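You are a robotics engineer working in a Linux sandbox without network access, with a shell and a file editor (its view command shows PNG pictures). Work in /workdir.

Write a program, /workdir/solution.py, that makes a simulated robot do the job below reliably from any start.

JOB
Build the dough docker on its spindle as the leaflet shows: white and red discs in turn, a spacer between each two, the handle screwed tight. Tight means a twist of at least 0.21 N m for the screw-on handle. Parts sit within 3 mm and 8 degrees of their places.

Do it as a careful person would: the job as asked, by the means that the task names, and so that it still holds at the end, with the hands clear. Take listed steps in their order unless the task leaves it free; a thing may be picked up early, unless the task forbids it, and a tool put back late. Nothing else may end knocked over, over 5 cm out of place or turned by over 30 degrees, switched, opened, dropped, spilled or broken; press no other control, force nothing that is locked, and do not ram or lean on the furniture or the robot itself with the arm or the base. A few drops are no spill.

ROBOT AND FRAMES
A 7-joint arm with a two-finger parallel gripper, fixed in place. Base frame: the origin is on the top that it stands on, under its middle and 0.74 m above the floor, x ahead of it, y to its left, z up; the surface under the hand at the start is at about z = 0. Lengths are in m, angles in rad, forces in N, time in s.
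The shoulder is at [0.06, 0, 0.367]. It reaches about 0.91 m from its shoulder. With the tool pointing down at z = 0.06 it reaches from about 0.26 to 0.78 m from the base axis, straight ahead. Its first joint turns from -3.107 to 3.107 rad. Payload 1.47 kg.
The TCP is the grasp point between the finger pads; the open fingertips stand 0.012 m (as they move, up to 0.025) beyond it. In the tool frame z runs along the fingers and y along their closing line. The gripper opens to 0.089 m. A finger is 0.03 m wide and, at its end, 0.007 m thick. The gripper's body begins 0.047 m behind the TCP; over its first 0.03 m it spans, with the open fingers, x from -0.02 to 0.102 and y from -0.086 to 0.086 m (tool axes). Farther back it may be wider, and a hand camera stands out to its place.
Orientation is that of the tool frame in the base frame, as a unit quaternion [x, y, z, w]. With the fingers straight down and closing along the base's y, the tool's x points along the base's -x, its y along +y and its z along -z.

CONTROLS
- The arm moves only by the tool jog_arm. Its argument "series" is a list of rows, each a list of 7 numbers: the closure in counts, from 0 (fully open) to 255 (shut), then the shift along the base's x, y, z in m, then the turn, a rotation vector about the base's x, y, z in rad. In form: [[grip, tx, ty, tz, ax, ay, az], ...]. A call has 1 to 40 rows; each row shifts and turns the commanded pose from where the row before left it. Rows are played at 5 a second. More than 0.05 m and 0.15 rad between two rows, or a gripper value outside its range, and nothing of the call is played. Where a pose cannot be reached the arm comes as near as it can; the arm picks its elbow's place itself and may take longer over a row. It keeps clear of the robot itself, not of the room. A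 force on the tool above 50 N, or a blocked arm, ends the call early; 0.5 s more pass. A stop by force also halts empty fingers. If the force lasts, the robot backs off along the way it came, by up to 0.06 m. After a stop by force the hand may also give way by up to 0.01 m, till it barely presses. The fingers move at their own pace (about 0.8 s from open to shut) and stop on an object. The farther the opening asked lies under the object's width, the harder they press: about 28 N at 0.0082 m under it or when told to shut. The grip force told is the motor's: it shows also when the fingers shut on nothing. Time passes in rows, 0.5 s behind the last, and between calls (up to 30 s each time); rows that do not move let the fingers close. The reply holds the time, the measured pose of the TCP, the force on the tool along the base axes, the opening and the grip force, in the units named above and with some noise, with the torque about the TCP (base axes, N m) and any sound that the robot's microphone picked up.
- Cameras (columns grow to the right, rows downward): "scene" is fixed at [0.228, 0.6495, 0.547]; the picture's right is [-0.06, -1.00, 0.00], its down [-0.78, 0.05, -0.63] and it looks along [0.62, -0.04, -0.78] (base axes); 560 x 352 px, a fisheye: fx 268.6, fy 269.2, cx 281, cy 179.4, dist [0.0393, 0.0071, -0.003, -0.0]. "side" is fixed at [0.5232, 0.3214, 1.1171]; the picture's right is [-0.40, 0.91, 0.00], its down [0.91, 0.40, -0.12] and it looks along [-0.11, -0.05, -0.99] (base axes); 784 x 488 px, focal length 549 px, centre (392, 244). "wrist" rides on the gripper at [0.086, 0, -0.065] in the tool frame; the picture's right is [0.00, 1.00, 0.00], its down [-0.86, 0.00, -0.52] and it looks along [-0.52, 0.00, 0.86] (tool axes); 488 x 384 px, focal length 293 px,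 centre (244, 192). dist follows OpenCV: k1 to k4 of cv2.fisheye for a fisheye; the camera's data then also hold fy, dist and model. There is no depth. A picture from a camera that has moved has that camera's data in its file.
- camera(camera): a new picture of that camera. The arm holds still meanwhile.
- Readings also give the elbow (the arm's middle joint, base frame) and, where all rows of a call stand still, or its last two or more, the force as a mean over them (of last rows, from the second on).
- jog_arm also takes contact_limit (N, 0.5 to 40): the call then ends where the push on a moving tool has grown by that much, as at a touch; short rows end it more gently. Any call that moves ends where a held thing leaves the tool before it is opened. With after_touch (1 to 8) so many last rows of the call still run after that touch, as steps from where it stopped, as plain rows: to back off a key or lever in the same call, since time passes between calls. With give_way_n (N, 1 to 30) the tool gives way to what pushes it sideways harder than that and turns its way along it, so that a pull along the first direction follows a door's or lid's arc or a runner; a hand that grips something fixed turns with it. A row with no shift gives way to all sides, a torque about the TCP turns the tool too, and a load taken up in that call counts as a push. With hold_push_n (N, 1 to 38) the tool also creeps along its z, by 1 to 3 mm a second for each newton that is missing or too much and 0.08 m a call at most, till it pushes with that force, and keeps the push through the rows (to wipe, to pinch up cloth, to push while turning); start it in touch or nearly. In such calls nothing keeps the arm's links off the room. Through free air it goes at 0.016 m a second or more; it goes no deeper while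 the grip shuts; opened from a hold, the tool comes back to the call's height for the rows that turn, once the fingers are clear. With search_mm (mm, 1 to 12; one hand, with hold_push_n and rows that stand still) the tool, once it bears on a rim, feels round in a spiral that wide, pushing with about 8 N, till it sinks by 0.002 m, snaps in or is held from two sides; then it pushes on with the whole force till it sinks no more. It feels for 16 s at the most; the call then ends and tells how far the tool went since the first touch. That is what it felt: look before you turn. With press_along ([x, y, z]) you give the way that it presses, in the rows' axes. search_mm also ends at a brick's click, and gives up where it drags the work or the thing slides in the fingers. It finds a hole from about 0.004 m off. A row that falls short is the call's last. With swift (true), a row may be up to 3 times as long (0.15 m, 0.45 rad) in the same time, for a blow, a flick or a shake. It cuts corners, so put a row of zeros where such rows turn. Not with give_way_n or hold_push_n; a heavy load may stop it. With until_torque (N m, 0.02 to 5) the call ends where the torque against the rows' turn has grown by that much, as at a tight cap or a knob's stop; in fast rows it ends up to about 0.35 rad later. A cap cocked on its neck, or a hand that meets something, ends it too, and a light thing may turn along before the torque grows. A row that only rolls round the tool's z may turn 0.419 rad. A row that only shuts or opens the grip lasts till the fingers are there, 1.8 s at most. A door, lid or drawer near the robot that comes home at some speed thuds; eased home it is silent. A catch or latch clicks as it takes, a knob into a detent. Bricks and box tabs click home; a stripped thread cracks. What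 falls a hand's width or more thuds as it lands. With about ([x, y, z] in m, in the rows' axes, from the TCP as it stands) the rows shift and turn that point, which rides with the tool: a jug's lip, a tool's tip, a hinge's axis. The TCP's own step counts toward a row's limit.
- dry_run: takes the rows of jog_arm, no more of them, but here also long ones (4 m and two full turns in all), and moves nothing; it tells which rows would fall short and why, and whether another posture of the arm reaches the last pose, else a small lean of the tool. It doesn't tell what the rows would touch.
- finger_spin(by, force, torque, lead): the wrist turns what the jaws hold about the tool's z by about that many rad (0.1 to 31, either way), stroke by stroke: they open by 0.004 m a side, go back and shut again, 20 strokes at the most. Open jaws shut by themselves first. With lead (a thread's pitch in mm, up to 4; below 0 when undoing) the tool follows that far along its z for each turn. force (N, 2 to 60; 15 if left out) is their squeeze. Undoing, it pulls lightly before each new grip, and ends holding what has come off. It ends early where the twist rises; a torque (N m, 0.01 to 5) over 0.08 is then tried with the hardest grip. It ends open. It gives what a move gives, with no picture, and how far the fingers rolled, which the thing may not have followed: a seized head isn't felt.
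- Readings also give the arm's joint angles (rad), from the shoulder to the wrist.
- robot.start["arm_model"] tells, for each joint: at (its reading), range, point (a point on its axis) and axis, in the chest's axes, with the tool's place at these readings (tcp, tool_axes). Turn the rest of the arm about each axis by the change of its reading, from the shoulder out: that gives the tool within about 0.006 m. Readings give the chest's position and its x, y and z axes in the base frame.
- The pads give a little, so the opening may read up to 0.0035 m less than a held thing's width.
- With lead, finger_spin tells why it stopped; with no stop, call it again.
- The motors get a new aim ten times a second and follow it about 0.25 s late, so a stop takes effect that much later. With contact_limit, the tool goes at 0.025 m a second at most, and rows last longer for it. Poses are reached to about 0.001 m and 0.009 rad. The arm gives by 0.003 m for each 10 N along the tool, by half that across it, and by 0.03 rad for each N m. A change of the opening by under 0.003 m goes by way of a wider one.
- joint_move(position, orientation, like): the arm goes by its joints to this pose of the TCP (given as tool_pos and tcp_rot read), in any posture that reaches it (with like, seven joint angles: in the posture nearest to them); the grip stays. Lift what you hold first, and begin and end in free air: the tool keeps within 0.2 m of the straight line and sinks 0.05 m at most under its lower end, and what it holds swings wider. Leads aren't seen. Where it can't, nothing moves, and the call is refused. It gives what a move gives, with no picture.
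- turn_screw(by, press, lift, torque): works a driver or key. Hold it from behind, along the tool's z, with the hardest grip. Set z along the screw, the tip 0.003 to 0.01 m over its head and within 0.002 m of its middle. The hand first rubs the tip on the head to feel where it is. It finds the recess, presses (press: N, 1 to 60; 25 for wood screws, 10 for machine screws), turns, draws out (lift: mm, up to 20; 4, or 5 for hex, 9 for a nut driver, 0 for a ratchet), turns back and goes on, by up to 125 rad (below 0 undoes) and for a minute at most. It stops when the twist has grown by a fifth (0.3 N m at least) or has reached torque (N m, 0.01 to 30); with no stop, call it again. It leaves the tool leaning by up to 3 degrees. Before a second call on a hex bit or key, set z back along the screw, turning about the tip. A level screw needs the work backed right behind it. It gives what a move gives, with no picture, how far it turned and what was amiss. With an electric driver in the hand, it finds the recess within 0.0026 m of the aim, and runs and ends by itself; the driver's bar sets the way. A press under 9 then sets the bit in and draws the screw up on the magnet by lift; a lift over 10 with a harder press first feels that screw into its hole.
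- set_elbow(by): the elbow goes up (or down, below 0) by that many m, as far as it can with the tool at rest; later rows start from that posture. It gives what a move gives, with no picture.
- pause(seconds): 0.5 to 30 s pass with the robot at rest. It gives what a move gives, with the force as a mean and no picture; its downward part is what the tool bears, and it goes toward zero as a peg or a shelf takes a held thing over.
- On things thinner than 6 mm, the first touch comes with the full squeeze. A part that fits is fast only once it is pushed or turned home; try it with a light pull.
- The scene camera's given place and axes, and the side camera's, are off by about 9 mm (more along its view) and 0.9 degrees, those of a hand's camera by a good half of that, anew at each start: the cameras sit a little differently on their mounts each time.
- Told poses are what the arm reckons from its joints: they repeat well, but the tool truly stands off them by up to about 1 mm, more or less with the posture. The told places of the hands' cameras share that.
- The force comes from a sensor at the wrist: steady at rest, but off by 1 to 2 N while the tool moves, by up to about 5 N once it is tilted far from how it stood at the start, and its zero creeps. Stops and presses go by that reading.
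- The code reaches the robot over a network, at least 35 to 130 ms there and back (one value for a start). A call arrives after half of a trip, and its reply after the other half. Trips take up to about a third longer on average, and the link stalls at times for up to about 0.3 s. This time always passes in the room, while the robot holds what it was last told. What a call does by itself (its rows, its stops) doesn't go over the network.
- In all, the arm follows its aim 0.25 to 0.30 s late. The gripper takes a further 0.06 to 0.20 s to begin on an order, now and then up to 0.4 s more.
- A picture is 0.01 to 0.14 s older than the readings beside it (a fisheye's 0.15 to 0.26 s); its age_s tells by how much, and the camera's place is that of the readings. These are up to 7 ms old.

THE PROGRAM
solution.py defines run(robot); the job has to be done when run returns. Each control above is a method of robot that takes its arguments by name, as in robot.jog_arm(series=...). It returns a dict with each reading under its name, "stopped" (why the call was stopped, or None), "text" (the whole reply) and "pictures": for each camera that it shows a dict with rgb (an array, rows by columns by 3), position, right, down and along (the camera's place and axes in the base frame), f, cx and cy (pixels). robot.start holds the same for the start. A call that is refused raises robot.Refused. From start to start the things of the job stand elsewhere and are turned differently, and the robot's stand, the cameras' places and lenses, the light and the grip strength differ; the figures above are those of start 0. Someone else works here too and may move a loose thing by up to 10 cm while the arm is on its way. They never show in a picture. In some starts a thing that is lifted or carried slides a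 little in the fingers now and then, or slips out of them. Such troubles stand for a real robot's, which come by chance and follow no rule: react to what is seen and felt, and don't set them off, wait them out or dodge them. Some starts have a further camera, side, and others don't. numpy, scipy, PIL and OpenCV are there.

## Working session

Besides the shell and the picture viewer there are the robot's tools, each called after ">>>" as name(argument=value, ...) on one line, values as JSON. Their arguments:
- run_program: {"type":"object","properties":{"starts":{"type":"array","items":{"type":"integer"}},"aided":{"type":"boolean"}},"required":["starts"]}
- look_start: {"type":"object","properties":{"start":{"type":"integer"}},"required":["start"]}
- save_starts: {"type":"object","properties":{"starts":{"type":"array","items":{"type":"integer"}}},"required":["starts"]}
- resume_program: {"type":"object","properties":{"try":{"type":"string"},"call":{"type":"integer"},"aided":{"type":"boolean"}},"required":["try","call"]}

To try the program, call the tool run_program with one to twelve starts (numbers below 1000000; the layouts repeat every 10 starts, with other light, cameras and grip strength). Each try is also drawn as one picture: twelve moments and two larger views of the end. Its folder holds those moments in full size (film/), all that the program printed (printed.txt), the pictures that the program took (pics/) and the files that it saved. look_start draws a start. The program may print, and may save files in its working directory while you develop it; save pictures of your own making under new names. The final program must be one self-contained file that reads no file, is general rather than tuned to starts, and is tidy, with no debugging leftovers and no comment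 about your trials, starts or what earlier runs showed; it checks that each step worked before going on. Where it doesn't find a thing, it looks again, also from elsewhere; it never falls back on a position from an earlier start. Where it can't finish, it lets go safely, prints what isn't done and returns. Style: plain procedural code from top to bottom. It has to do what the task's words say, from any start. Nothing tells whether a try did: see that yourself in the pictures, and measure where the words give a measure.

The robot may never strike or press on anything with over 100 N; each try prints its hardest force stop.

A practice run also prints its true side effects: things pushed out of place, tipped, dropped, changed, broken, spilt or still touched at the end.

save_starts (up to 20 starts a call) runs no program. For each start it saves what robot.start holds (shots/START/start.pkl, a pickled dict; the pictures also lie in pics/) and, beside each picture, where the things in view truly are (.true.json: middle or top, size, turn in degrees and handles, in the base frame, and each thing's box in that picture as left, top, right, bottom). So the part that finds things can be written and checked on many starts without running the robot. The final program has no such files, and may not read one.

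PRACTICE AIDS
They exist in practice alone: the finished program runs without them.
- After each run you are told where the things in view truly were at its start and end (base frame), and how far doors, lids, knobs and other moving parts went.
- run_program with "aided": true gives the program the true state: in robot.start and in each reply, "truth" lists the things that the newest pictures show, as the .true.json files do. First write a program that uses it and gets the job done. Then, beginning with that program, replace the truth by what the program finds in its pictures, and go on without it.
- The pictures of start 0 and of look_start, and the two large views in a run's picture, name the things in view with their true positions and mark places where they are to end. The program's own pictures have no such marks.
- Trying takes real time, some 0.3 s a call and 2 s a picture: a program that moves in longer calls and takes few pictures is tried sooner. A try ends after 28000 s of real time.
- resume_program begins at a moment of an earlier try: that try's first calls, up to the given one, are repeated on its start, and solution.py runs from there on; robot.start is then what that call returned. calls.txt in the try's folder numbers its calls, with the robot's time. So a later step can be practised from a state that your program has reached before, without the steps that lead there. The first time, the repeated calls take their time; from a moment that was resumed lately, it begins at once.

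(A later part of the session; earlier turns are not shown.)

```bash
cd /workdir && cat src/d_find.py src/e_plan.py
```

```text
# ---------------------------------------------------------------- finding the things

ON_TABLE = [0.004, 0.004, 0.0001, 0.002, 0.002, 0.3]


def best_fit(view, things, *settings):
    return max((fit(view, thing, *settings) for thing in things), key=lambda found: found.score)


def hues(view):
    tones = cv2.GaussianBlur(view.tones, (0, 0), 1.5)
    return tones[..., [0, 2]] - tones[..., 1:2]


def learn_colours(w, views):
    """The hues of the grey holder and of the table round it, in this light."""
    def typical(offsets):
        pixels = [project(view, w.spindle.pose[0] + offsets) for view in views]
        return np.median(np.vstack([sample(hues(view), at)[sample(view.clear, at) > 0.9]
                                    for view, at in zip(views, pixels)]), 0)
    w.grey = typical(circle(0.055, HOLDER_TOP, 40)[0])
    w.table_hue = typical(circle(0.14, 0, 60)[0]) - w.grey


def mark_colours(w, view):
    """Masks of the picture: table and brown wood."""
    hue = hues(view) - w.grey
    depth = np.clip(hue @ w.table_hue / (w.table_hue @ w.table_hue), 0.5, 2.0)
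    table = np.linalg.norm(hue - depth[..., None] * w.table_hue, axis=2) < 0.025 + 0.04 * depth
    view.table = view.clear * table
    view.brown = view.clear * (~table & (hue[..., 0] > 0.08) & (hue[..., 1] < -0.3 * hue[..., 0]))


def spot_holder(view, stack_top):
    """Likely poses of the spindle, from the square top of its holder."""
    cell = 0.003
    pixels, points = plan_of(view, HOLDER_TOP, cell)
    field = edge_field(view, pixels, cell)
    yaws, scores = np.arange(30) * np.pi / 60, []
    for yaw in yaws:
        at = stencil(0.115, cell) * np.exp(-1j * yaw)
        on_edge = np.exp(-((np.maximum(abs(at.real), abs(at.imag)) - 0.077) / cell) ** 2)
        scores.append(match_edges(field, on_edge, np.where(abs(at.real) > abs(at.imag), 1, 1j) * np.exp(1j * yaw)))
    score, best = np.max(scores, 0), np.argmax(scores, 0)
    guesses = [Record(kind="spindle", pose=(points[at] * [1, 1, 0], about_z(yaws[best[at]])), stack_top=stack_top)
               for at in peaks(score, 0.3, 3)]
    found = [fit(view, guess, [0.004, 0.004, 0.005, 0.012, 0.012, 0.1], (5, 4, 3, 2, 1.5)) for guess in guesses]
    return [thing for thing in found if thing.score > 0.55 and thing.share > 0.55]


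def spot_discs(view, floor):
    """Discs lying at height `floor`, from the twelvefold beat of their pins."""
    cell = 0.00125
    pixels, points = plan_of(view, floor + 0.006, cell)
    plan = sample(smoothed(view, cell), pixels) @ np.float32([[1, 0.3], [-1, 0.3], [0, 0.3]])
    at = stencil(0.03, cell)
    band = np.exp(-((abs(at) - 0.0245) / 0.003) ** 2)
    band /= band.sum()
    wave = band * unit_complex(at) ** 12
    beat = filtered(plan, wave.real) + 1j * filtered(plan, wave.imag)
    variance = filtered(plan ** 2, band) - filtered(plan, band) ** 2
    score = np.sqrt(2 * abs(beat) ** 2 / (np.maximum(variance, 0) + 0.004)).max(2).astype(np.float32)
    found = []
    for at in peaks(score * sample(view.clear, pixels), 0.35):
        hub = np.median(sample(view.tones, project(view, points[at] + circle(0.0145, 0.006, 24)[0])), 0)
        kind = "red" if hub[0] - hub[1] > 0.25 else "white"
        yaws = np.angle(beat[at][int(kind == "white")]) / 12 - PIN_PHASE[kind] + np.arange(3) * np.pi / 6
        found.append(best_fit(view, [Record(kind=kind, pose=(points[at], about_z(yaw))) for yaw in yaws], ON_TABLE))
    return [thing for thing in found if thing.score > 0.55 and thing.share > 0.6]


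def spot_spacers(view, floor):
    """Spacers lying at height `floor`, from the two circles of their top."""
    cell = 0.00125
    pixels, points = plan_of(view, floor + 0.01, cell)
    at = stencil(0.019, cell)
    rims = np.exp(-((abs(at) - 0.0158) / cell) ** 2) + np.exp(-((abs(at) - 0.0105) / cell) ** 2)
    score = match_edges(edge_field(view, pixels, cell), rims, at)
    found = []
    for at in peaks(score, 0.5):
        sight = (points[at] - view.eye) / (view.eye[2] - points[at][2]) * [1, 1, 0]
        middles = [points[at] - 0.005 * UP + drop * sight for drop in (0, 0.005, 0.01)]
        found.append(best_fit(view, [Record(kind="spacer", pose=(p, np.eye(3))) for p in middles], ON_TABLE, (2, 1.5)))
    return found


def spot_handles(view, floor):
    """Handles standing at height `floor`, from a narrow brown patch all along their axis."""
    cell = 0.003
    _, points = plan_of(view, floor, cell)
    plans = [sample(view.brown, project(view, points + z * UP)) for z in (0.012, 0.03, 0.05, 0.07)]
    score = np.min([cv2.blur(plan, (7, 7)) for plan in plans], 0) - cv2.blur(np.mean(plans, 0), (25, 25))
    found = [best_fit(view, [Record(kind="handle", pose=(points[at] + HEIGHT["handle"] / 2 * UP, about_z(yaw)))
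                             for yaw in np.arange(6) * np.pi / 12], ON_TABLE) for at in peaks(score, 0.35, 4)]
    return [thing for thing in found if thing.score > 0.52 and thing.share > 0.6]


def spot_toppled(view, floor):
    """Handles lying at height `floor`, from a brown bar that stands alone."""
    cell = 0.003
    pixels, points = plan_of(view, floor + 0.02, cell)
    plan, yaws, scores = sample(view.brown, pixels), np.arange(18) * np.pi / 18, []
    for yaw in yaws:
        at = stencil(0.065, cell) * np.exp(-1j * yaw)
        bar, frame = (abs(at.real) < 0.034) & (abs(at.imag) < 0.012), (abs(at.real) < 0.055) & (abs(at.imag) < 0.03)
        scores.append(filtered(plan, bar / bar.sum() - (frame & ~bar) / (frame & ~bar).sum()))
    score, best, found = np.max(scores, 0), np.argmax(scores, 0), []
    for at in peaks(score, 0.4, 3):
        middle = points[at] + (HEIGHT["toppled"] / 2 - 0.02) * UP
        guesses = [Record(kind="toppled", pose=(middle + ahead * heading(yaw), about_z(yaw)))
                   for yaw in yaws[best[at]] + [0, np.pi] for ahead in (-0.002, 0.003, 0.008)]
        found.append(best_fit(view, guesses, ON_TABLE, (6, 4, 3, 2, 1.5)))
        dbg("  TOPPLED", found[-1].pose[0], round(np.degrees(yaw_of(found[-1].pose[1]))), [round(float(fit(view, g, ON_TABLE, (6, 4, 3, 2, 1.5)).score), 2) for g in guesses])  #D
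    return [thing for thing in found if thing.score > 0.52 and thing.share > 0.6]


def table_round(view, thing):
    """The share of table in a ring round the thing's foot."""
    ring = project(view, thing.pose[0] * [1, 1, 0] + circle(RADIUS[thing.kind] + 0.012, 0, 36)[0])
    return sample(view.table, ring).sum() / max(sample(view.clear, ring).sum(), 12)


def on_holder(w, thing):
    u, v, _ = (thing.pose[0] - w.spindle.pose[0]) @ w.spindle.pose[1]
    return max(abs(u), abs(v)) < HOLDER_HALF and np.hypot(u, v) > RADIUS[thing.kind] + 0.008


def spot_parts(w, view, floor):
    """All loose parts that the view shows on the table, or on the holder if `floor` is the height of its top."""
    parts = spot_discs(view, floor)
    handles = spot_handles(view, floor) + (spot_toppled(view, floor) if w.spindle.stack_top > SHAFT_TOP else [])
    for thing in sorted(handles, key=lambda thing: -thing.score) + spot_spacers(view, floor):
        stands_out = thing.score > 0.5 if floor else table_round(view, thing) > 0.55
        if stands_out and all(gap(thing, other) > max(RADIUS[thing.kind], RADIUS[other.kind]) + 0.01 for other in parts):
            parts.append(thing)
    return [thing for thing in parts if on_holder(w, thing) == (floor > 0) and not hidden_by_leaflet(w, view, thing.pose[0])]


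def hidden_by_leaflet(w, view, point):
    """Whether the leaflet stands between the camera and the point, so that what shows there is only print."""
    if w.leaflet is None:
        return False
    corner, side, top = on_leaflet(w.leaflet[None], np.array([0, 1, 0]), np.array([0, 0, 1]))[0]
    across, up, share = np.linalg.lstsq(np.c_[side - corner, top - corner, point - view.eye], point - corner, rcond=None)[0]
    return abs(across) < LEAFLET_WIDTH / 2 and 0 < up < LEAFLET_LENGTH and -0.03 < share < 1


def gap(a, b):
    return np.linalg.norm((a.pose[0] - b.pose[0])[:2])


def on_leaflet(guesses, across, up):
    """Points of the sheet, for each guess (x, y, yaw) of the middle of its foot and the way it leans."""
    foot, away = guesses[:, None] * [1, 1, 0], heading(guesses[:, None, 2])
    return foot + across[:, None] * np.cross(UP, away) + up[:, None] * (np.cos(LEAFLET_SLOPE) * away + np.sin(LEAFLET_SLOPE) * UP)


def leaflet_contrast(views, guesses, margin):
    """How much brighter the views are just inside the border of each guessed sheet than just outside it."""
    long, short = np.linspace(-0.45, 0.45, 10) * LEAFLET_WIDTH, np.linspace(0.07, 0.93, 7) * LEAFLET_LENGTH

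    def border(grown):
        side = 0 * short + LEAFLET_WIDTH / 2 + grown
        return on_leaflet(guesses, np.r_[long, long, -side, side],
                          np.r_[0 * long - grown, 0 * long + LEAFLET_LENGTH + grown, short, short])

    inner, outer, total = border(-margin), border(margin), 0
    normal = np.cos(LEAFLET_SLOPE) * UP - np.sin(LEAFLET_SLOPE) * heading(guesses[:, 2])
    for view in views:
        both = np.dstack([smoothed(view, margin)[..., 2], view.clear])
        inside, outside = sample(both, project(view, inner)), sample(both, project(view, outer))
        contrast = np.clip(inside[..., 0] - outside[..., 0] - 0.1, -0.3, 0.3) * (inside[..., 1] * outside[..., 1] > 0.99)
        total += contrast.sum(1) * (np.sum((view.eye - guesses * [1, 1, 0]) * normal, 1) > 0.03)
    return total


def find_leaflet(w, views):
    """Where the leaflet stands, facing the holder, as (x, y, yaw), or None."""
    grid = np.meshgrid(np.arange(0.09, 0.42, 0.025), np.arange(-0.3, 0.31, 0.04), np.arange(48) * np.pi / 24)
    back, aside, yaw = (axis.reshape(-1, 1) for axis in grid)
    away = heading(yaw[:, 0])
    guesses = w.spindle.pose[0] * [1, 1, 0] + back * away + aside * np.cross(UP, away) + yaw * UP
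    nudges = np.stack(np.meshgrid(*[[-1, 0, 1]] * 3), -1).reshape(-1, 3) * [1, 1, 5]
    for margin, kept in ((0.025, 200), (0.018, 100), (0.013, 50), (0.01, 20), (0.007, 20)):
        best = guesses[np.argsort(-leaflet_contrast(views, guesses, margin))[:kept]]
        guesses = (best[:, None] + 0.5 * margin * nudges).reshape(-1, 3)
    contrast = leaflet_contrast(views, guesses, 0.007)
    return guesses[contrast.argmax()] if contrast.max() > 2 else None


# ---------------------------------------------------------------- keeping clear

def hand_balls(opening):
    """Balls (x, y, z, radius) in the tool frame that cover the fingers, the gripper's body and the camera."""
    tip, half = fingertip(opening), opening / 2
    side = [[x, half + 0.004 + 0.1 * back, tip - back, 0.005 + 0.1 * back]
            for x in (-0.011, 0, 0.011) for back in (0.005, 0.018, 0.032)]
    side += [[0, half + 0.014, tip - 0.05, 0.017], [0, half + 0.026, -0.055, 0.018], [0, 0.045, -0.085, 0.022],
             [0.004, 0.022, -0.077, 0.028], [0.004, 0.022, -0.115, 0.032]]
    middle = [[-0.042, 0, -0.11, 0.024], [0.094, 0, -0.078, 0.024], [0.066, 0, -0.103, 0.018], [0.038, 0, -0.128, 0.018],
              [0, 0, -0.15, 0.046], [0, 0, -0.2, 0.048], [0, 0, -0.247, 0.055]]
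    return np.vstack([side, np.array(side) * [1, -1, 1, 1], middle])


def robot_balls(poses, opening, held=None):
    """The centres and radii of balls that cover the hand, what it holds and the forearm at each of the poses."""
    balls = hand_balls(opening)
    if held:
        ends = (-0.024, 0, 0.024) if held.kind == "handle" else (0,)
        rim = [held.pose[0] + held.pose[1] @ (point + z * UP)
               for point in circle(RADIUS[held.kind] - 0.006, 0, 8)[0] for z in ends]
        balls = np.vstack([balls, np.c_[rim, np.full(len(rim), 0.014 if held.kind == "handle" else 0.006)]])
    centres = []
    for p, axes in poses:
        wrist = wrist_point((p, axes))
        span = np.clip(np.linalg.norm(wrist - SHOULDER), 0.06, UPPER_ARM + FOREARM)
        way, along = unit(wrist - SHOULDER), (span ** 2 + UPPER_ARM ** 2 - FOREARM ** 2) / (2 * span)
        above = np.cross(way, np.cross(UP, heading(azimuth(p))))
        elbow = SHOULDER + along * way + np.sqrt(max(UPPER_ARM ** 2 - along ** 2, 0)) * above
        centres.append(np.vstack([p + balls[:, :3] @ axes.T, np.linspace(wrist, elbow, 6)]))
    return np.array(centres), np.r_[balls[:, 3], np.full(6, 0.05)]


def beyond(*overshoots):
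    """The distance from a solid, given how far a point lies outside each of its faces."""
    overshoots = np.array(overshoots)
    return np.linalg.norm(np.maximum(overshoots, 0), axis=0) + np.minimum(overshoots.max(0), 0)


def room_at(w, points, ignore=None):
    """The distance from each point to the nearest known thing on the table, the robot's own plate included."""
    x, y, z = np.moveaxis(points, -1, 0)
    distances = [beyond(abs(x) - 0.14, abs(y - 0.042) - 0.177, abs(z - 0.08) - 0.02), beyond(np.hypot(x, y) - 0.112, z - 0.1)]
    if w.spindle:
        u, v, _ = np.moveaxis((points - w.spindle.pose[0]) @ w.spindle.pose[1], -1, 0)
        distances += [beyond(abs(u) - HOLDER_HALF, abs(v) - HOLDER_HALF, z - HOLDER_TOP),
                      beyond(np.hypot(u, v) - 0.03, z - w.spindle.stack_top), beyond(np.hypot(u, v) - 0.01, z - STUD_TOP)]
    if w.leaflet is not None:
        u, v, _ = np.moveaxis((points - w.leaflet * [1, 1, 0]) @ about_z(w.leaflet[2]), -1, 0)
        distances.append(beyond(z * np.cos(LEAFLET_SLOPE) - u * np.sin(LEAFLET_SLOPE), abs(v) - LEAFLET_WIDTH / 2,
                                z - LEAFLET_LENGTH * np.sin(LEAFLET_SLOPE), u - 0.2) - 0.005)
    for part in w.parts:
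        if part is not ignore:
            p = part.pose[0]
            distances.append(beyond(np.hypot(x - p[0], y - p[1]) - RADIUS[part.kind], z - p[2] - HEIGHT[part.kind] / 2))
    return np.min(distances, 0)


def table_margin(w, points):
    """How far inside the part of the table that was seen bare the points lie, looked at from above."""
    cells = (points[..., :2] - w.map_corner) / MAP_CELL
    return sample(w.table_map, cells)


def clearance(w, poses, opening, held=None, ignore=None):
    """The least room that the robot has at the poses, and how deeply it dips low over ground that wasn't seen bare."""
    centres, radii = robot_balls(poses, opening, held)
    room = room_at(w, centres, ignore) - radii
    room = np.where(radii > 0.015, np.minimum(room, centres[..., 2] - radii), room)
    doubt = np.minimum(radii + 0.01 - table_margin(w, centres), 0.14 + radii - centres[..., 2])
    return room.min(), max(doubt.max(), 0)


def in_reach(pose, margin=0.0):
    return WRIST_NEAREST + margin <= stretch(pose) <= WRIST_FARTHEST - margin and abs(to_polar(pose)[3]) < 2.6


def playable(w, poses):
    """Whether the arm says that it can follow the poses."""
    poses = poses[::-1][::len(poses) // 40 + 1][::-1]
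    rows = [[w.grip, *(b[0] - a[0]).tolist(), *turn_vector(b[1] @ a[1].T).tolist()] for a, b in zip([w.aim] + poses, poses)]
    try:
        return "would fall short" not in w.robot.dry_run(series=rows)
    except w.robot.Refused:
        return False


# ---------------------------------------------------------------- travelling

def raised(pose, z):
    """The pose lifted to at least height z, leaning as far as the arm then needs."""
    polar = to_polar(pose)
    polar[2] = max(polar[2], z)
    while stretch(from_polar(polar)) < WRIST_NEAREST and polar[5] < 0.7:
        polar[5] += 0.02
    while stretch(from_polar(polar)) > WRIST_FARTHEST - 0.005:
        polar[0] -= 0.005
    return from_polar(polar)


def route(w, goal):
    """The lowest way to the goal that keeps clear of everything."""
    opening = w.held.width if w.held else FULL_OPENING * (1 - w.grip / 255)
    room_at_ends, doubt_at_ends = clearance(w, [w.aim, goal], opening, w.held)
    for z in (0.0, 0.14, 0.2, 0.26, 0.3, 0.34, SAFE_HEIGHT):
        vias = [raised(pose, z) for pose in (w.aim, goal) if pose[0][2] < z - 0.005]
        if z == 0 and max(w.aim[0][2], goal[0][2]) > 0.2:
            continue
        path = sweep([w.aim] + vias + [goal])
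        room, doubt = clearance(w, path, opening, w.held)
        if room >= min(0.025, room_at_ends - 0.003) and doubt <= doubt_at_ends + 0.01:
            break
    return path


def travel(w, goal):
    return move(w, route(w, goal))


# ---------------------------------------------------------------- choosing a grip

def grip_pose(part, yaw, tilt):
    """Where the hand grips the part: the handle near its top, a flat part with the fingertips just off the ground."""
    p, axes = part.pose[0], hand_axes(yaw, tilt)
    if part.kind == "handle":
        return p + 0.022 * UP, axes
    tip, sine, cosine = fingertip(GRIP_WIDTH[part.kind]), abs(np.sin(tilt)), np.cos(tilt)
    skim = 0.0018 - 0.0004 * min(sine / 0.3, 1)
    rise = {"spacer": 0.004, "toppled": 0.016}.get(part.kind, 0.006) - skim
    covered = min(rise * cosine / max(sine, 1e-6), (0.03 - rise * sine) / cosine)
    ahead = tip * sine - 0.015 * cosine + (covered - rise * sine / cosine) / 2
    height = tip * cosine + 0.015 * sine + skim - HEIGHT[part.kind] / 2
    return p - np.sign(tilt) * ahead * heading(yaw) + height * UP, axes


def backed_off(pose, distance):
    return pose[0] - distance * pose[1][:, 2], pose[1]


def grip_yaws(part, tilt):
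    """The hand's yaws at which the pads lie flat on the part. On a disc each spans two pins, or one if it leans far."""
    if part.kind == "spacer":
        return azimuth(part.pose[0]) + np.arange(24) * np.pi / 12
    if part.kind == "handle":
        return yaw_of(part.pose[1]) + np.arange(4) * np.pi / 2
    if part.kind == "toppled":
        return yaw_of(part.pose[1]) + np.arange(2) * np.pi
    between = np.pi / 12 * (abs(tilt) <= FIRM_TILT[part.kind])
    return yaw_of(part.pose[1]) + PIN_PHASE[part.kind] + between + np.arange(12) * np.pi / 6


def opening_for(kind):
    return GRIP_WIDTH[kind] + 0.016


def uprights(part, yaw, tilt):
    """Whether the part is a toppled handle that this grip can stand up again."""
    return part.kind == "toppled" and tilt > 0.8 and abs(wrap(yaw - yaw_of(part.pose[1]))) < 1


def rate_grip(w, part, yaw, tilt):
    """The grip with its cost, or None if it can't be made. Cheap grips are upright, roomy and well within reach."""
    pose = grip_pose(part, yaw, tilt)
    way_in = [backed_off(pose, distance) for distance in (0, 0.02, 0.05, STANDOFF)]
    if not all(in_reach(step) for step in way_in):
        return None
    way_on = [raised(way_in[-1], z) for z in (0.15, 0.2, 0.25)]
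    room, doubt = clearance(w, way_in + way_on, opening_for(part.kind), ignore=part)
    cost = abs(tilt) + 0.02 * abs(to_polar(pose)[3]) + 30 * max(0.014 - room, 0) + 2 * doubt
    cost += 0.3 * (abs(tilt) > FIRM_TILT[part.kind]) + 1.5 * (part.kind == "toppled" and not uprights(part, yaw, tilt))
    cost += 2 * (room < 0.003) + (not all(in_reach(step, 0.004) for step in way_in))
    if room < -0.003:
        return None
    return Record(part=part, yaw=yaw, tilt=tilt, pose=pose, standoff=way_in[-1], room=room, cost=cost)


def grip_options(w, part):
    options = []
    for tilt in (0, 0.1, -0.1, 0.2, -0.2, 0.28, -0.28, 0.36, -0.36, 0.45, -0.45, 0.55, -0.55, 0.7, -0.7, 0.9, -0.9):
        if sum(option.cost < abs(tilt) for option in options) >= 6:
            break
        options += filter(None, [rate_grip(w, part, yaw, tilt) for yaw in grip_yaws(part, tilt)])
    return options


def plan_grip(w, parts):
    """The best grip on any of the parts that the arm can follow, or None."""
    options = sorted((option for part in parts for option in grip_options(w, part)), key=lambda option: option.cost)
    return next((option for option in options[:30] if playable(w, route(w, option.standoff) + [option.pose])), None)
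```

```bash
cd /workdir && cat src/f_survey.py src/g_pick.py
```

```text
# ---------------------------------------------------------------- looking round

def look(w):
    """Takes a picture. It also tells the hand's place, so the readings are brought into line with it."""
    view = view_of(w.robot.camera(camera="wrist")["pictures"]["wrist"], w.reading["width"], w.mount)
    change = 0.2 * np.clip(view.tool[0] - w.pose[0], -0.001, 0.001)
    w.offset, w.pose, w.aim = w.offset + change, (w.pose[0] + change, w.pose[1]), (w.aim[0] + change, w.aim[1])
    if w.grey is not None:
        mark_colours(w, view)
    return view


def overlook(point, z=0.35):
    """A pose high over the table from which the camera looks at the point, straight down if it can."""
    r = np.clip(distance_out(point) - 0.04, 0.34, 0.66)
    lean = np.clip(np.arctan2(r + 0.04 - distance_out(point), z + 0.1) - 0.54, -0.8, -0.2)
    return from_polar([r, azimuth(point), z, 0, 0, lean])


def look_from(w, pose):
    travel(w, pose)
    return look(w)


def find_spindle(w):
    """Looks for the holder, first from where the hand is and then ever farther round. Returns the view that shows it."""
    az = azimuth(w.aim[0])
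    turns = [0, 0, -0.5, 0.5, -1.0, 1.0, -1.5, 1.5, -2.0, 2.0]
    poses = [w.aim] + [from_polar([0.4, az + by, SAFE_HEIGHT, 0, 0, -0.55]) for by in turns[1:] if abs(az + by) < 1.7]
    for pose in poses:
        move(w, sweep([w.aim, pose]))
        view = look(w)
        found = spot_holder(view, w.spindle.stack_top if w.spindle else COLLAR_TOP)
        if found:
            w.spindle = max(found, key=lambda thing: thing.score * thing.share)
            w.spindle.pose = w.spindle.pose[0] * [1, 1, 0], about_z(yaw_of(w.spindle.pose[1]))
            return view
    raise Trouble("the spindle wasn't found")


def ring_of_lookouts(w, radius, phase=0.0):
    centre = w.spindle.pose[0]
    return [overlook(centre + radius * heading(azimuth(centre) + phase + i * np.pi / 3)) for i in range(6)]


def merge(known, sightings, within):
    """Adds the sightings to the list of things; each replaces what was known of the same thing. Returns their entries."""
    entries = []
    for seen in sightings:
        same = [thing for thing in known if thing.kind == seen.kind and gap(thing, seen) < within]
        entries.append(min(same, key=lambda thing: gap(thing, seen)) if same else Record())
        vars(entries[-1]).update(vars(seen))
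        if not same:
            known.append(entries[-1])
    return entries


def landmarks(kind, x, y, z, yaw):
    if kind != "spindle":
        return np.array([[x, y, z]])
    corners = 0.1 * heading(yaw + np.pi / 4 + np.arange(4) * np.pi / 2) + HOLDER_TOP * UP
    return np.vstack([corners, [COLLAR_TOP * UP] * 2, [SHAFT_TOP * UP] * 2]) + [x, y, z]


def calibrate(w, views):
    """Finds how the camera really sits on the hand, so that all views agree on where the spindle and the discs are."""
    things, sightings = [], []
    for view in views:
        seen = spot_discs(view, 0.0) + spot_holder(view, COLLAR_TOP)
        for thing, entry in zip(seen, merge(things, seen, 0.028)):
            yaw = wrap(yaw_of(thing.pose[1]) - yaw_of(w.spindle.pose[1]), np.pi / 2) + yaw_of(w.spindle.pose[1])
            level = thing.pose[1] @ about_z(-yaw_of(thing.pose[1]))
            pixels = project(view, thing.pose[0] + landmarks(thing.kind, 0, 0, 0, yaw) @ level.T)
            sightings.append((view, [entry is other for other in things].index(True), pixels))
    first = np.array([[*thing.pose[0][:2], HEIGHT.get(thing.kind, 0) / 2, yaw_of(w.spindle.pose[1])] for thing in things])

    def misfit(unknowns):
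        mount, places = unknowns[:6], unknowns[6:].reshape(-1, 4)
        for view in views:
            place_camera(view, mount)
        errors = [(project(view, landmarks(things[i].kind, *places[i])) - pixels).ravel() / 0.5
                  for view, i, pixels in sightings]
        return np.concatenate(errors + [mount / np.repeat([0.01, 0.02], 3), ((places - first) / [1, 1, 0.0002, 1]).ravel()])

    unknowns = np.r_[w.mount, first.ravel()]
    for tolerance in (10.0, 1.5):
        unknowns = least_squares(misfit, unknowns, loss="cauchy", f_scale=tolerance, x_scale=0.001, max_nfev=25).x
    w.mount = unknowns[:6]
    left = misfit(unknowns)  #D
    dbg("mount", w.mount * 1000, "sightings", len(sightings), "misfit", np.percentile(abs(left), [50, 90]) * 0.5)  #D
    for view in views:
        place_camera(view, w.mount)
    for thing, (x, y, z, yaw) in zip(things, unknowns[6:].reshape(-1, 4)):
        if thing.kind == "spindle":
            w.spindle.pose = np.array([x, y, z]), about_z(yaw)


def map_table(w, views):
    """Maps how far each spot lies inside the table that was seen bare, or covered only by the holder and the parts."""
    w.map_corner = w.spindle.pose[0][:2] - 0.8
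    x, y = np.meshgrid(*[corner + MAP_CELL * np.arange(int(1.6 / MAP_CELL)) for corner in w.map_corner])
    ground = np.dstack([x, y, 0 * x])
    bare = np.max([sample(cv2.erode(view.table, None), project(view, ground)) for view in views], 0) > 0.9
    known = room_at(w, ground) < 0.02
    open_ground = cv2.morphologyEx((bare | known).astype(np.uint8), cv2.MORPH_CLOSE, np.ones((5, 5)))
    w.table_map = cv2.distanceTransform(open_ground, cv2.DIST_L2, 5) * MAP_CELL


def take_stock(w, view, floor=0.0):
    """Enters the parts that the view shows in the list of loose parts, and returns them."""
    return merge(w.parts, spot_parts(w, view, floor), 0.02)


def survey(w):
    """Finds the spindle, calibrates the camera, and maps the leaflet, the table and the loose parts."""
    views = [find_spindle(w)]
    centre = w.spindle.pose[0]
    poses = [(centre + 0.33 * UP, hand_axes(azimuth(centre) + twist, 0.2)) for twist in (-1.8, 1.8)]
    for pose in poses + ring_of_lookouts(w, 0.23):
        move(w, sweep([w.aim, pose]))
        views.append(look(w))
    calibrate(w, views)
    calibrate(w, views)
    learn_colours(w, views)
    for view in views:
        mark_colours(w, view)
    w.leaflet = find_leaflet(w, views)
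    for view in views:
        take_stock(w, view)
    map_table(w, views)
    dbg("spindle", w.spindle.pose[0], np.degrees(yaw_of(w.spindle.pose[1])), "leaflet", w.leaflet)  #D
    dbg("parts", [(part.kind[:3], part.pose[0][:2].round(3).tolist()) for part in w.parts])  #D


# ---------------------------------------------------------------- picking up and putting down

def compose(a, b):
    return a[0] + a[1] @ b[0], a[1] @ b[1]


def inverse(pose):
    return -pose[0] @ pose[1], pose[1].T


def near(a, b, distance, angle):
    return np.linalg.norm(a[0] - b[0]) < distance and np.linalg.norm(turn_vector(a[1] @ b[1].T)) < angle


def forget(w, part):
    w.parts = [other for other in w.parts if other is not part]


def known(w, kind):
    return [part for part in w.parts if NAME[part.kind] == NAME[kind]]


def search(w, kind, last_seen):
    """Looks from ever more places until a part of that kind shows."""
    poses = [overlook(last_seen, 0.28)] if last_seen is not None else []
    for pose in poses + ring_of_lookouts(w, 0.2, np.pi / 6) + ring_of_lookouts(w, 0.3):
        if known(w, kind):
            return
        view = look_from(w, pose)
        for floor in (0.0, HOLDER_TOP):
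            take_stock(w, view, floor)
    if not known(w, kind):
        raise Trouble(f"no {NAME[kind]} was found")


def holding(w):
    """Whether the part is still in the fingers. If it has shifted between them, the grip no longer counts as firm."""
    if w.held and w.reading["stopped"]:
        note(w, w.robot.pause(seconds=0.7), 0.0)
    if w.held and w.reading["width"] < 0.008:
        dbg("  LOST", w.held.kind, w.pose[0])  #D
        w.held = None
    if w.held and abs(w.reading["width"] - GRIP_WIDTH[w.held.kind]) > 0.003:
        w.held.firm = False
    return w.held is not None


def release(w):
    set_fingers(w, max(w.reading["width"], GRIP_WIDTH[w.held.kind]) + 0.013)
    w.held = None


def close_on(w, grip):
    """Goes down round the part, grips and lifts it. Returns whether the fingers closed on it."""
    part = grip.part
    move(w, [backed_off(grip.pose, STANDOFF - 0.01)])
    move(w, [grip.pose], contact_limit=5)
    dbg("  at grip: off", (w.pose[0] - grip.pose[0]) * 1000, w.reading["ft_force"])  #D
    if near(w.pose, grip.pose, 0.003, 0.05):
        p, axes = compose(inverse((w.pose[0], grip.pose[1])), part.pose)
        width = set_fingers(w, 0)
        dbg("  closed", w.reading["width"], w.reading["ft_force"])  #D
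        if 0.6 * GRIP_WIDTH[part.kind] < width < GRIP_WIDTH[part.kind] + 0.005:
            firm = abs(grip.tilt) <= FIRM_TILT[part.kind]
            w.held = Record(kind=part.kind, pose=(p * [1, 0, 1], axes), width=width, firm=firm)
            if uprights(part, grip.yaw, grip.tilt):
                w.held.kind, w.held.pose = "handle", (w.held.pose[0], axes @ TOPPLE)
            forget(w, part)
            move(w, [(w.aim[0] + 0.004 * UP, w.aim[1]), grip.standoff], step=0.02)
            return True
        set_fingers(w, opening_for(part.kind))
    move(w, [grip.standoff])
    return False


def still_there(w, part):
    """Looks at the part from close by and updates its pose. Returns whether it shows."""
    view = look(w)
    if any(seen is part for seen in take_stock(w, view, HOLDER_TOP * on_holder(w, part))):
        return True
    found = fit(view, part, ON_TABLE)
    dbg("  REFIT %.2f" % found.score)  #D
    part.pose = found.pose
    return found.score > 0.45


def pick(w, kind):
    """Finds a part of that kind, looks at it from close by and picks it up."""
    last_seen = None
    for _ in range(12):
        search(w, kind, last_seen)
        w.grip = counts(opening_for(kind))
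        planned = plan_grip(w, known(w, kind))
        if planned is None:
            raise Trouble(f"there is no room to grip a {NAME[kind]}")
        part, last_seen = planned.part, planned.part.pose[0]
        dbg("pick", kind, part.pose[0], "twist %.2f tilt %.2f room %.3f cost %.2f" % (to_polar(planned.pose)[3], planned.tilt, planned.room, planned.cost))  #D
        travel(w, planned.standoff)
        if not still_there(w, part):
            dbg("  GONE")  #D
            forget(w, part)
            continue
        yaw = min(grip_yaws(part, planned.tilt), key=lambda yaw: abs(wrap(yaw - planned.yaw)))
        grip = rate_grip(w, part, yaw, planned.tilt)
        if grip and grip.room > min(0.005, planned.room - 0.003) and near(grip.standoff, w.aim, 0.015, 0.15):
            if close_on(w, grip):
                return
    raise Trouble(f"a {NAME[kind]} couldn't be picked up")


def hand_for(w, foot, yaw, z):
    """The hand's pose that has the held part level, turned to `yaw`, with its underside z above the point `foot`."""
    return compose((foot + (z + HEIGHT[w.held.kind] / 2) * UP, about_z(yaw)), inverse(w.held.pose))


def resting_place(w):
    """The hand's poses over and on a nearby bare spot where the held part can be gripped anew from straight above."""
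    spots = np.array([from_polar([r, az, 0, 0, 0, 0])[0] for r in np.arange(0.32, 0.66, 0.02)
                      for az in azimuth(w.spindle.pose[0]) + np.arange(-1.2, 1.2, 0.04)])
    room = np.minimum(table_margin(w, spots) + 0.02, np.minimum(room_at(w, spots), room_at(w, spots + 0.06 * UP)))
    costs = np.linalg.norm(spots - w.aim[0] * [1, 1, 0], axis=1) + 15 * np.maximum(RADIUS[w.held.kind] + 0.045 - room, 0)
    camera_side = yaw_of(w.held.pose[1].T)
    twist = 0 if w.held.kind == "toppled" else to_polar(w.aim)[3] - camera_side
    for spot in spots[np.argsort(costs)[:30]]:
        for by in (0, 0.5, -0.5, 1, -1, 1.6, -1.6, 2.2, -2.2):
            poses = [hand_for(w, spot, twist + azimuth(spot) + by, z) for z in (0.06, -0.002)]
            if all(in_reach(pose, 0.01) for pose in poses) and clearance(w, poses, opening_for(w.held.kind))[0] > 0.01:
                return poses
    raise Trouble(f"there is no room to put the {NAME[w.held.kind]} down")


def set_aside(w):
    above, down = resting_place(w)
    dbg("  set aside at", down[0])  #D
    travel(w, above)
    if holding(w):
        move(w, [down], contact_limit=3)
    if holding(w):
        p, axes = compose(down, w.held.pose)
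        w.parts.append(Record(kind=w.held.kind, pose=(np.r_[p[:2], HEIGHT[w.held.kind] / 2], axes)))
        release(w)
        shift(w, 0.07 * UP, step=0.025)
```

```bash
cd /workdir && cat src/h_mount.py src/y_run.py w/harness.py w/build.sh w/odd.sh w/ed.py w/resume.py w/s1.py w/dev.py
```

```text
# ---------------------------------------------------------------- putting parts on the spindle

def measure_held(w, view):
    """Checks in the picture where the part sits in the fingers, and finds it anew if it has slid."""
    held, frame = w.held, view.tool[1]
    p, axes = compose(view.tool, held.pose)
    found = fit(view, Record(kind=held.kind, pose=(p, axes)), [0.0002, 0.0005, 0.00005, 0.002, 0.002, 0.01], (3, 2, 1.5), frame)
    keep("held_%d" % len(LOG), held)  #D
    def report(label, found):  #D
        pose = compose(inverse(view.tool), found.pose)  #D
        dbg(label, (pose[0] - held.pose[0]) * 1000, np.degrees(turn_vector(pose[1] @ held.pose[1].T)).round(1), "score %.2f share %.2f" % (found.score, found.share))  #D
    report("  held", found)  #D
    leans = (0, -0.17, 0.17) if held.kind != "handle" else (0,)
    guesses = [Record(kind=held.kind, pose=(p + along * frame[:, 2], turn(frame @ [roll, pitch, 0]) @ axes))
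               for along in (0, -0.003, 0.003) for pitch in leans for roll in (leans if held.kind in PIN_PHASE else (0,))]
    spread = {"handle": [0.0002, 0.0005, 0.003, 0.002, 0.003, 0.01], "spacer": [0.0005, 0.0005, 0.003, 0.002, 0.05, 0.01]}
    slid = best_fit(view, guesses, spread.get(held.kind, [0.0005, 0.0005, 0.003, 0.05, 0.05, 0.03]), (5, 4, 3, 2, 1.5), frame)
    report("  wide", slid)  #D
    if slid.score > found.score + (0.12 if near(slid.pose, (p, axes), 0.0015, 0.05) else 0.02):
        found = slid
    held.pose = compose(inverse(view.tool), found.pose)
    held.firm &= found.score > (0.35 if held.kind == "handle" else 0.5)


def measure_spindle(w, view):
    """The spindle's pose as this picture shows it, or None if it isn't where it stood."""
    found = fit(view, w.spindle, [0.003, 0.003, 0.0001, 0.005, 0.005, 0.03])
    dbg("  spindle", (found.pose[0] + found.pose[1][:, 2] * SHAFT_TOP - w.spindle.pose[0] - SHAFT_TOP * UP) * 1000, np.degrees(turn_vector(found.pose[1] @ w.spindle.pose[1].T)).round(2), "score %.2f share %.2f" % (found.score, found.share))  #D
    if found.score < 0.25:
        return None
    return found.pose[0] + SHAFT_TOP * (found.pose[1][:, 2] - UP), about_z(yaw_of(found.pose[1]))


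def threading_yaw(w):
    """A turn of the part that fits the shaft, suits the wrist, and shows the camera bare table behind the part."""
    count = 4 if w.held.kind in PIN_PHASE else 16
    costs = {}
    for yaw in yaw_of(w.spindle.pose[1]) + np.arange(count) * 2 * np.pi / count:
        poses = [hand_for(w, w.spindle.pose[0], yaw, z) for z in (HOVER, 0.16)]
        eye, part = compose(poses[0], (CAMERA_PLACE, CAMERA_AXES))[0], compose(poses[0], w.held.pose)[0]
        behind = part + (part - eye) * part[2] / (eye[2] - part[2])
        backdrop = min(table_margin(w, behind[None])[0], room_at(w, behind), 0.06)
        costs[yaw] = 0.01 * abs(to_polar(poses[0])[3]) - backdrop + 9 * (not all(map(in_reach, poses)))
    return min(costs, key=costs.get)


def line_up(w):
    """Brings the part just over the spindle, measuring both in one picture. Returns the axis and the part's yaw, or None."""
    for _ in range(3):
        yaw = threading_yaw(w)
        travel(w, hand_for(w, w.spindle.pose[0], yaw, HOVER))
        if not holding(w):
            return None
        view = look(w)
        measure_held(w, view)
        pose = measure_spindle(w, view)
        if pose is None:
            find_spindle(w)
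        if not (holding(w) and w.held.firm):
            return None
        if pose is not None:
            yaw += wrap(yaw_of(pose[1]) - yaw_of(w.spindle.pose[1]))
            move(w, [hand_for(w, pose[0], yaw, STUD_TOP + 0.01)])
            return (pose[0], yaw) if holding(w) else None
    return None


def underside(w, axis):
    return compose(w.pose, w.held.pose)[0][2] - HEIGHT[w.held.kind] / 2 - axis[2]


def lower(w, axis, yaw, z, force, step=0.048):
    """Lowers the part along the axis until it bears on something. Returns whether it came within 3 mm of height z."""
    move(w, [hand_for(w, axis, yaw, z)], step, contact_limit=force)
    dbg("  down z %.4f of %.4f" % (underside(w, axis), z), "off", (w.pose[0] - hand_for(w, axis, yaw, z)[0])[:2] * 1000, w.reading["ft_force"], w.reading["width"])  #D
    return holding(w) and underside(w, axis) < z + 0.003


def rise(w, z):
    if w.aim[0][2] < z:
        shift(w, (z - w.aim[0][2]) * UP)


def palm_limit(w):
    """How low the part's underside can be guided before the tip of the spindle nears the gripper's body."""
    p, axes = w.held.pose
    return STUD_TOP + 0.005 - (p[2] + PALM) / max(abs(axes[2, 2]), 0.8) - HEIGHT[w.held.kind] / 2


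def thread(w):
    """Eases the held part over the shoulder of the shaft, feeling round if it catches, and lets it down."""
    for _ in range(3):
        lined_up = holding(w) and line_up(w)
        if not lined_up:
            return
        axis, yaw = lined_up
        for nudge in ([0, 0, 0], [1, 0, 0], [-1, 0, 0], [0, 1, 0], [0, -1, 0]):
            aimed = axis + about_z(yaw_of(w.aim[1])) @ nudge * 0.001
            if not lower(w, aimed, yaw, SHAFT_TOP + 0.003, 4):
                break
            if lower(w, aimed, yaw, SHAFT_TOP - 0.008, 2.5, step=0.001):
                lower(w, aimed, yaw, max(palm_limit(w), w.spindle.stack_top + 0.001), 4)
                if w.held:
                    release(w)
            if not w.held:
                break
        rise(w, 0.28)


def on_stack(w, kind):
    """Whether a part of that kind is seen lying on top of the stack, from here or from another side."""
    p, axes = w.spindle.pose
    expected = Record(kind=kind, pose=(p + (w.spindle.stack_top + HEIGHT[kind] / 2) * UP, axes), threaded=True)
    if w.reading["width"] < 0.03:
        set_fingers(w, 0.06)
    for twist in (None, 1.0, -1.0):
        if twist:
            move(w, sweep([w.aim, (p + 0.29 * UP, hand_axes(azimuth(p) + twist))]))
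        found = fit(look(w), expected, [0.001, 0.001, 0.002, 0.01, 0.01, 0.03])
        keep("top_%d" % len(LOG), expected)  #D
        dbg("  stack", (found.pose[0] - expected.pose[0]) * 1000, "score %.2f share %.2f" % (found.score, found.share))  #D
        if found.score > 0.45 and abs(found.pose[0][2] - expected.pose[0][2]) < 0.005:
            return True
    return False


def take_back(w, kind):
    """Feels for a part that may hang on the shoulder of the shaft, and picks it off."""
    p, width = w.spindle.pose[0], GRIP_WIDTH[kind]
    set_fingers(w, width + 0.028)
    move(w, [(p + (SHAFT_TOP + fingertip(width)) * UP, hand_axes(yaw_of(w.aim[1])))], contact_limit=4)
    if set_fingers(w, width - 0.009) > width - 0.005:
        hanging = p + (SHAFT_TOP + HEIGHT[kind] / 2) * UP, np.eye(3)
        w.held = Record(kind=kind, pose=compose(inverse(w.pose), hanging), width=width, firm=False)
    dbg("  TAKE BACK", w.reading["width"])  #D
    set_fingers(w, 0 if w.held else opening_for(kind))
    shift(w, 0.055 * UP, step=0.01)


def handle_gap(w, axis):
    """How far the handle stands above the stack, felt by touching its top with the shut fingers."""
    top = axis + (w.spindle.stack_top + HEIGHT["handle"] + fingertip(0)) * UP
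    rise(w, top[2] + 0.025)
    set_fingers(w, 0)
    move(w, [(top - 0.006 * UP, hand_axes(yaw_of(w.aim[1])))], contact_limit=3)
    gap_left = w.pose[0][2] - top[2]
    rise(w, SAFE_HEIGHT)
    dbg("  gap", gap_left)  #D
    return gap_left


def set_on_stud(w):
    """Lowers the held handle over the stud, feeling for its hole if need be. Returns the spindle's axis, or None."""
    for _ in range(3):
        lined_up = holding(w) and line_up(w)
        if not lined_up:
            break
        axis, yaw = lined_up
        lower(w, axis, yaw, w.spindle.stack_top, 4)
        if holding(w) and underside(w, axis) > STUD_TOP - 0.004:
            note(w, w.robot.jog_arm(series=[[w.grip, 0, 0, 0, 0, 0, 0]] * 2, hold_push_n=5, search_mm=4))
            dbg("  searched z %.4f" % underside(w, axis), (w.pose[0] - axis)[:2] * 1000)  #D
        if holding(w) and underside(w, axis) < STUD_TOP - 0.004:
            return axis
        rise(w, 0.32)
    return None


def screw_on(w):
    """Sets the held handle on the stud and screws it down. Returns whether it ended tight and seated."""
    axis = set_on_stud(w)
    if axis is None:
        return False
    w.held, tight = None, False
    for _ in range(6):
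        move(w, [(np.r_[axis[:2], w.aim[0][2]], hand_axes(yaw_of(w.aim[1])))])
        note(w, w.robot.finger_spin(by=31, force=20, torque=TIGHT, lead=THREAD_PITCH))
        w.grip = counts(w.reading["width"])
        tight = "torque asked" in (w.reading["stopped"] or "")
        dbg("  spun off", (w.pose[0] - axis) * 1000, w.pose[1][:, 2])  #D
        if tight:
            break
    return abs(handle_gap(w, axis)) < 0.003 and tight


def stack_up(w):
    """Threads the held part on the spindle. Returns whether it is then seen in its place."""
    kind = w.held.kind
    thread(w)
    if holding(w) or np.linalg.norm((w.pose[0] - w.spindle.pose[0])[:2]) > 0.06:
        return False
    if on_stack(w, kind):
        w.spindle.stack_top += HEIGHT[kind]
        return True
    take_back(w, kind)
    return False


def mount(w, kind):
    """Picks up a part of that kind and puts it in its place, trying anew until it is seen or felt to be there."""
    for _ in range(10):
        keep("w_%d" % len(LOG), {k: v for k, v in vars(w).items() if k not in ("robot", "reading")})  #D
        pick(w, kind)
        if holding(w) and w.held.firm and (screw_on(w) if kind == "handle" else stack_up(w)):
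            return
        if holding(w):
            set_aside(w)
    raise Trouble(f"a {NAME[kind]} couldn't be put on the spindle")


# ---------------------------------------------------------------- the job

def let_go(w):
    """Puts down what is held, on a bare spot or else where the hand is, and takes the hand up."""
    try:
        if holding(w):
            set_aside(w)
    except Trouble:
        shift(w, -w.aim[0][2] * UP, contact_limit=3)
        release(w)
    move(w, sweep([w.aim, raised(w.aim, SAFE_HEIGHT)]))


def run(robot):
    w = Record(robot=robot, aim=(np.zeros(3), np.eye(3)), grip=0, held=None, offset=np.zeros(3), mount=np.zeros(6),
               grey=None, spindle=None, leaflet=None, parts=[])
    note(w, robot.start)
    to_do = ORDER + ["handle"]
    try:
        take_plain_posture(w)
        survey(w)
        keep("state", {k: v for k, v in vars(w).items() if k != "robot"})  #D
        while to_do:
            mount(w, to_do[0])
            to_do.pop(0)
        print("Done: all discs and spacers are on the spindle and the handle is tight.")
    except (Trouble, robot.Refused) as trouble:
        let_go(w)
        print(f"Not done: {trouble}. Still to go on: {', '.join(NAME[kind] for kind in to_do)}.")


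# ---- development harness
import pickle, time
np.set_printoptions(precision=4, suppress=True, linewidth=200)
LOG = []
def dbg(*a):
    with open('dbg.txt', 'a') as f: print(f'[{len(LOG)}]', *a, file=f)
KEPT = {}
def keep(name, obj): KEPT[name] = pickle.loads(pickle.dumps(obj))
class Spy:
    def __init__(s, r): s.r = r; s.start = r.start; s.Refused = r.Refused
    def __getattr__(s, name):
        def call(**k):
            rep = getattr(s.r, name)(**k)
            LOG.append((name, k, rep))
            if rep.get('stopped') or 'out of reach' in rep['text'] or 'sound' in rep['text'].lower() or name in ('finger_spin',): dbg('   !', name, rep.get('tool_pos'), rep.get('width'), rep.get('ft_force'), [l[:110] for l in rep['text'].split('\n') if not l.startswith('joints allow') and l.split(':')[0] not in ('clock','tool_pos','tcp_rot','ft_force','ft_torque','width','grasp_force','joint angles','elbow','chest position','chest axes','mean force')])
            return rep
        return call
job = run
def run(robot):
    t0 = time.time()
    try: job(Spy(robot))
    finally:
        pickle.dump(LOG, open('log.pkl', 'wb')); pickle.dump(KEPT, open('kept.pkl', 'wb')); print('calls', len(LOG), 'real s', round(time.time() - t0), 'clock', [r['clock'] for _, _, r in LOG if 'clock' in r][-1])
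#!/bin/bash
# build.sh [final | extra files...]
cd /workdir
if [ "$1" = final ]; then cat src/[a-y]_*.py | grep -v '#D$' > solution.py; else cat src/[a-y]_*.py "$@" w/harness.py > solution.py; fi
python -c "import ast;ast.parse(open('/workdir/solution.py').read())"
#!/bin/bash
# odd.sh run : only the unusual lines
cd /workdir/runs/$1; python - <<'P'
import re
for l in open('dbg.txt'):
    l=l.rstrip(); show=False
    if any(k in l for k in ('LOST','GONE','REFIT','TAKE','set aside','gap','searched','sound','blocked','out of reach')): show=True
    if ' ! ' in l and 'changed by as much' not in l and 'finger_spin' not in l and 'first touch' not in l: show=True
    m=re.search(r'score ([\d.]+)',l)
    if m and 'wide' not in l and float(m.group(1))<0.47: show=True
    m=re.search(r'tilt (\S+) room (\S+)',l)
    if m and (abs(float(m.group(1)))>0.3 or float(m.group(2))<0.008): show=True
    m=re.search(r'down z (\S+) of (\S+)',l)
    if m and float(m.group(1))-float(m.group(2))>0.003: show=True
    m=re.search(r'wide \[(.*?)\] \[(.*?)\]',l)
    if m and (max(abs(float(x)) for x in m.group(1).split())>2 or max(abs(float(x)) for x in m.group(2).split())>4): show=True
    if show: print(re.sub(r'\s+',' ',re.sub(r'(\.\d{3})\d+',r'\1',l))[:210])
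P
def edit(f,*pairs):
    s=open(f).read()
    for a,b in pairs:
        assert s.count(a)==1,(f,a,s.count(a)); s=s.replace(a,b)
    open(f,'w').write(s)
def swap(f,first,nxt,new):
    s=open(f).read(); a=s.index(first); b=s.index(nxt) if nxt else len(s); open(f,'w').write(s[:a]+new+s[b:])
# usage: python w/resume.py RUN KEY [python statements]  -> writes w/r.py to be appended after the sources
import sys,pickle,base64,zlib
from types import SimpleNamespace as Record
K=pickle.load(open(f'/workdir/runs/{sys.argv[1]}/kept.pkl','rb'))
if len(sys.argv)<3: print([(k,round(v['spindle'].stack_top,4)) for k,v in K.items() if k.startswith('w_')]); sys.exit()
st=dict(K[sys.argv[2]]); st.pop('reading',None); st.setdefault('held',None); st.setdefault('handle_fell',False); st.setdefault('offset',st['mount'][:3]*0)
blob=base64.b64encode(zlib.compress(pickle.dumps(st))).decode()
extra=sys.argv[3] if len(sys.argv)>3 else 'pass'
open('/workdir/w/r.py','w').write(f'''
import base64,zlib,pickle
def run(robot):
    w = Record(robot=robot, **pickle.loads(zlib.decompress(base64.b64decode("{blob}"))))
    note(w, robot.start); count = 99
    {extra}
    done = int(round((w.spindle.stack_top - COLLAR_TOP) / 0.011)); to_do = (ORDER + ["handle"])[done:][:count]
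    keep("state", {{k: v for k, v in vars(w).items() if k != "robot"}})
    try:
        while to_do:
            mount(w, to_do[0]); to_do.pop(0)
        print("Done")
    except Trouble as trouble:
        let_go(w); print("Not done", trouble)
''')

def get_firm(w, kind):
    for _ in range(5):
        pick(w, kind)
        if holding(w) and w.held.firm: return
        if holding(w): set_aside(w)
    raise Trouble("no firm grip")
def scenario(w):
    c = w.spindle.pose[0]
    for off, twist, z in (((0.16, 0.0), 0.0, 0.10), ((0.1, -0.2), 2.0, 0.2), ((0.0, 0.2), -1.5, 0.12), ((0.14, 0.1), 0.8, 0.25)):
        get_firm(w, "handle")
        p = c + [*off, z + 0.06]
        travel(w, (p, hand_axes(azimuth(p) + twist, -0.5))); release(w); note(w, w.robot.pause(seconds=2))
        dbg("DROPPED")
    get_firm(w, "handle"); set_aside(w)
    print("scenario done")
import pickle,glob,sys,time,json,os
os.environ['OMP_NUM_THREADS']='1'; os.environ['OPENBLAS_NUM_THREADS']='1'
for f in sorted(glob.glob('/workdir/src/[a-y]_*.py')): exec(compile(open(f).read(),f,'exec'))
np.set_printoptions(precision=4,suppress=True,linewidth=170)
def kind_of(t):
    return {'pin disc':'red' if t['size'][0]<0.0575 else 'white','spacer ring':'spacer','docker spindle':'spindle','screw-on handle':'handle'}.get(t['name'],t['name'])
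def load(s):
    S=pickle.load(open(f'/workdir/runs/008_start{s}/survey.pkl','rb')); T={}
    for r in S:
        for t in r['truth']: T[(t['name'],tuple(t['centre']))]=t
    T=[Record(kind=kind_of(t),p=np.array(t['centre']),yaw=np.radians(t['yaw']),size=t['size']) for t in T.values()]
    return [view_of(r['pictures']['wrist'],0.0887,np.zeros(6)) for r in S],T
STARTS=[0,1,2,3,4,5,16,7,8,9]
def draw(view,things,sc=2):
    im=cv2.resize(view.image[:,:,::-1].clip(0,255).astype(np.uint8),None,fx=sc,fy=sc,interpolation=cv2.INTER_CUBIC)
    for t in things:
        for p in project(view,outline(t,view.eye)[0]): cv2.circle(im,tuple(((p+0.5)*sc-0.5).round().astype(int).tolist()),1 if sc>2 else 0,(0,255,0),-1)
    return im
def dbg(*a): print(*a)
def replay(d,mount=None):
    L=pickle.load(open(f'/workdir/runs/{d}/log.pkl','rb')); K=pickle.load(open(f'/workdir/runs/{d}/kept.pkl','rb')); w=Record(**{'handle_fell':False,'held':None,**K['state']},kept=K); V={}; width=0.0887
    for i,(n,k,r) in enumerate(L):
        width=r.get('width',width)
        if n=='camera':
            v=view_of(r['pictures']['wrist'],width,w.mount); mark_colours(w,v); v.truth=r.get('truth',[]); v.width=width; V[i+1]=v
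    return w,V,L
def crop(view,things,p,half=40,sc=4,gain=None):
    c=project(view,p); im=cv2.getRectSubPix(view.image[:,:,::-1].copy(),(2*half,2*half),tuple(c.tolist()))
    im=im*(gain or 230/np.percentile(im,99)); im=cv2.resize(im,None,fx=sc,fy=sc,interpolation=cv2.INTER_CUBIC).clip(0,255).astype(np.uint8)
    for t,col in zip(things,[(0,255,0),(0,0,255),(255,128,0)]*9):
        for q in project(view,outline(t,view.eye)[0]): cv2.circle(im,tuple(((q-c+half)*sc-0.5).round().astype(int).tolist()),1,col,-1)
    return im
def tile(ims,cols,out='/workdir/w/a.png'):
    ims=list(ims)
    while len(ims)%cols: ims.append(ims[0]*0)
    cv2.imwrite(out,np.vstack([np.hstack(ims[i:i+cols]) for i in range(0,len(ims),cols)]))
```

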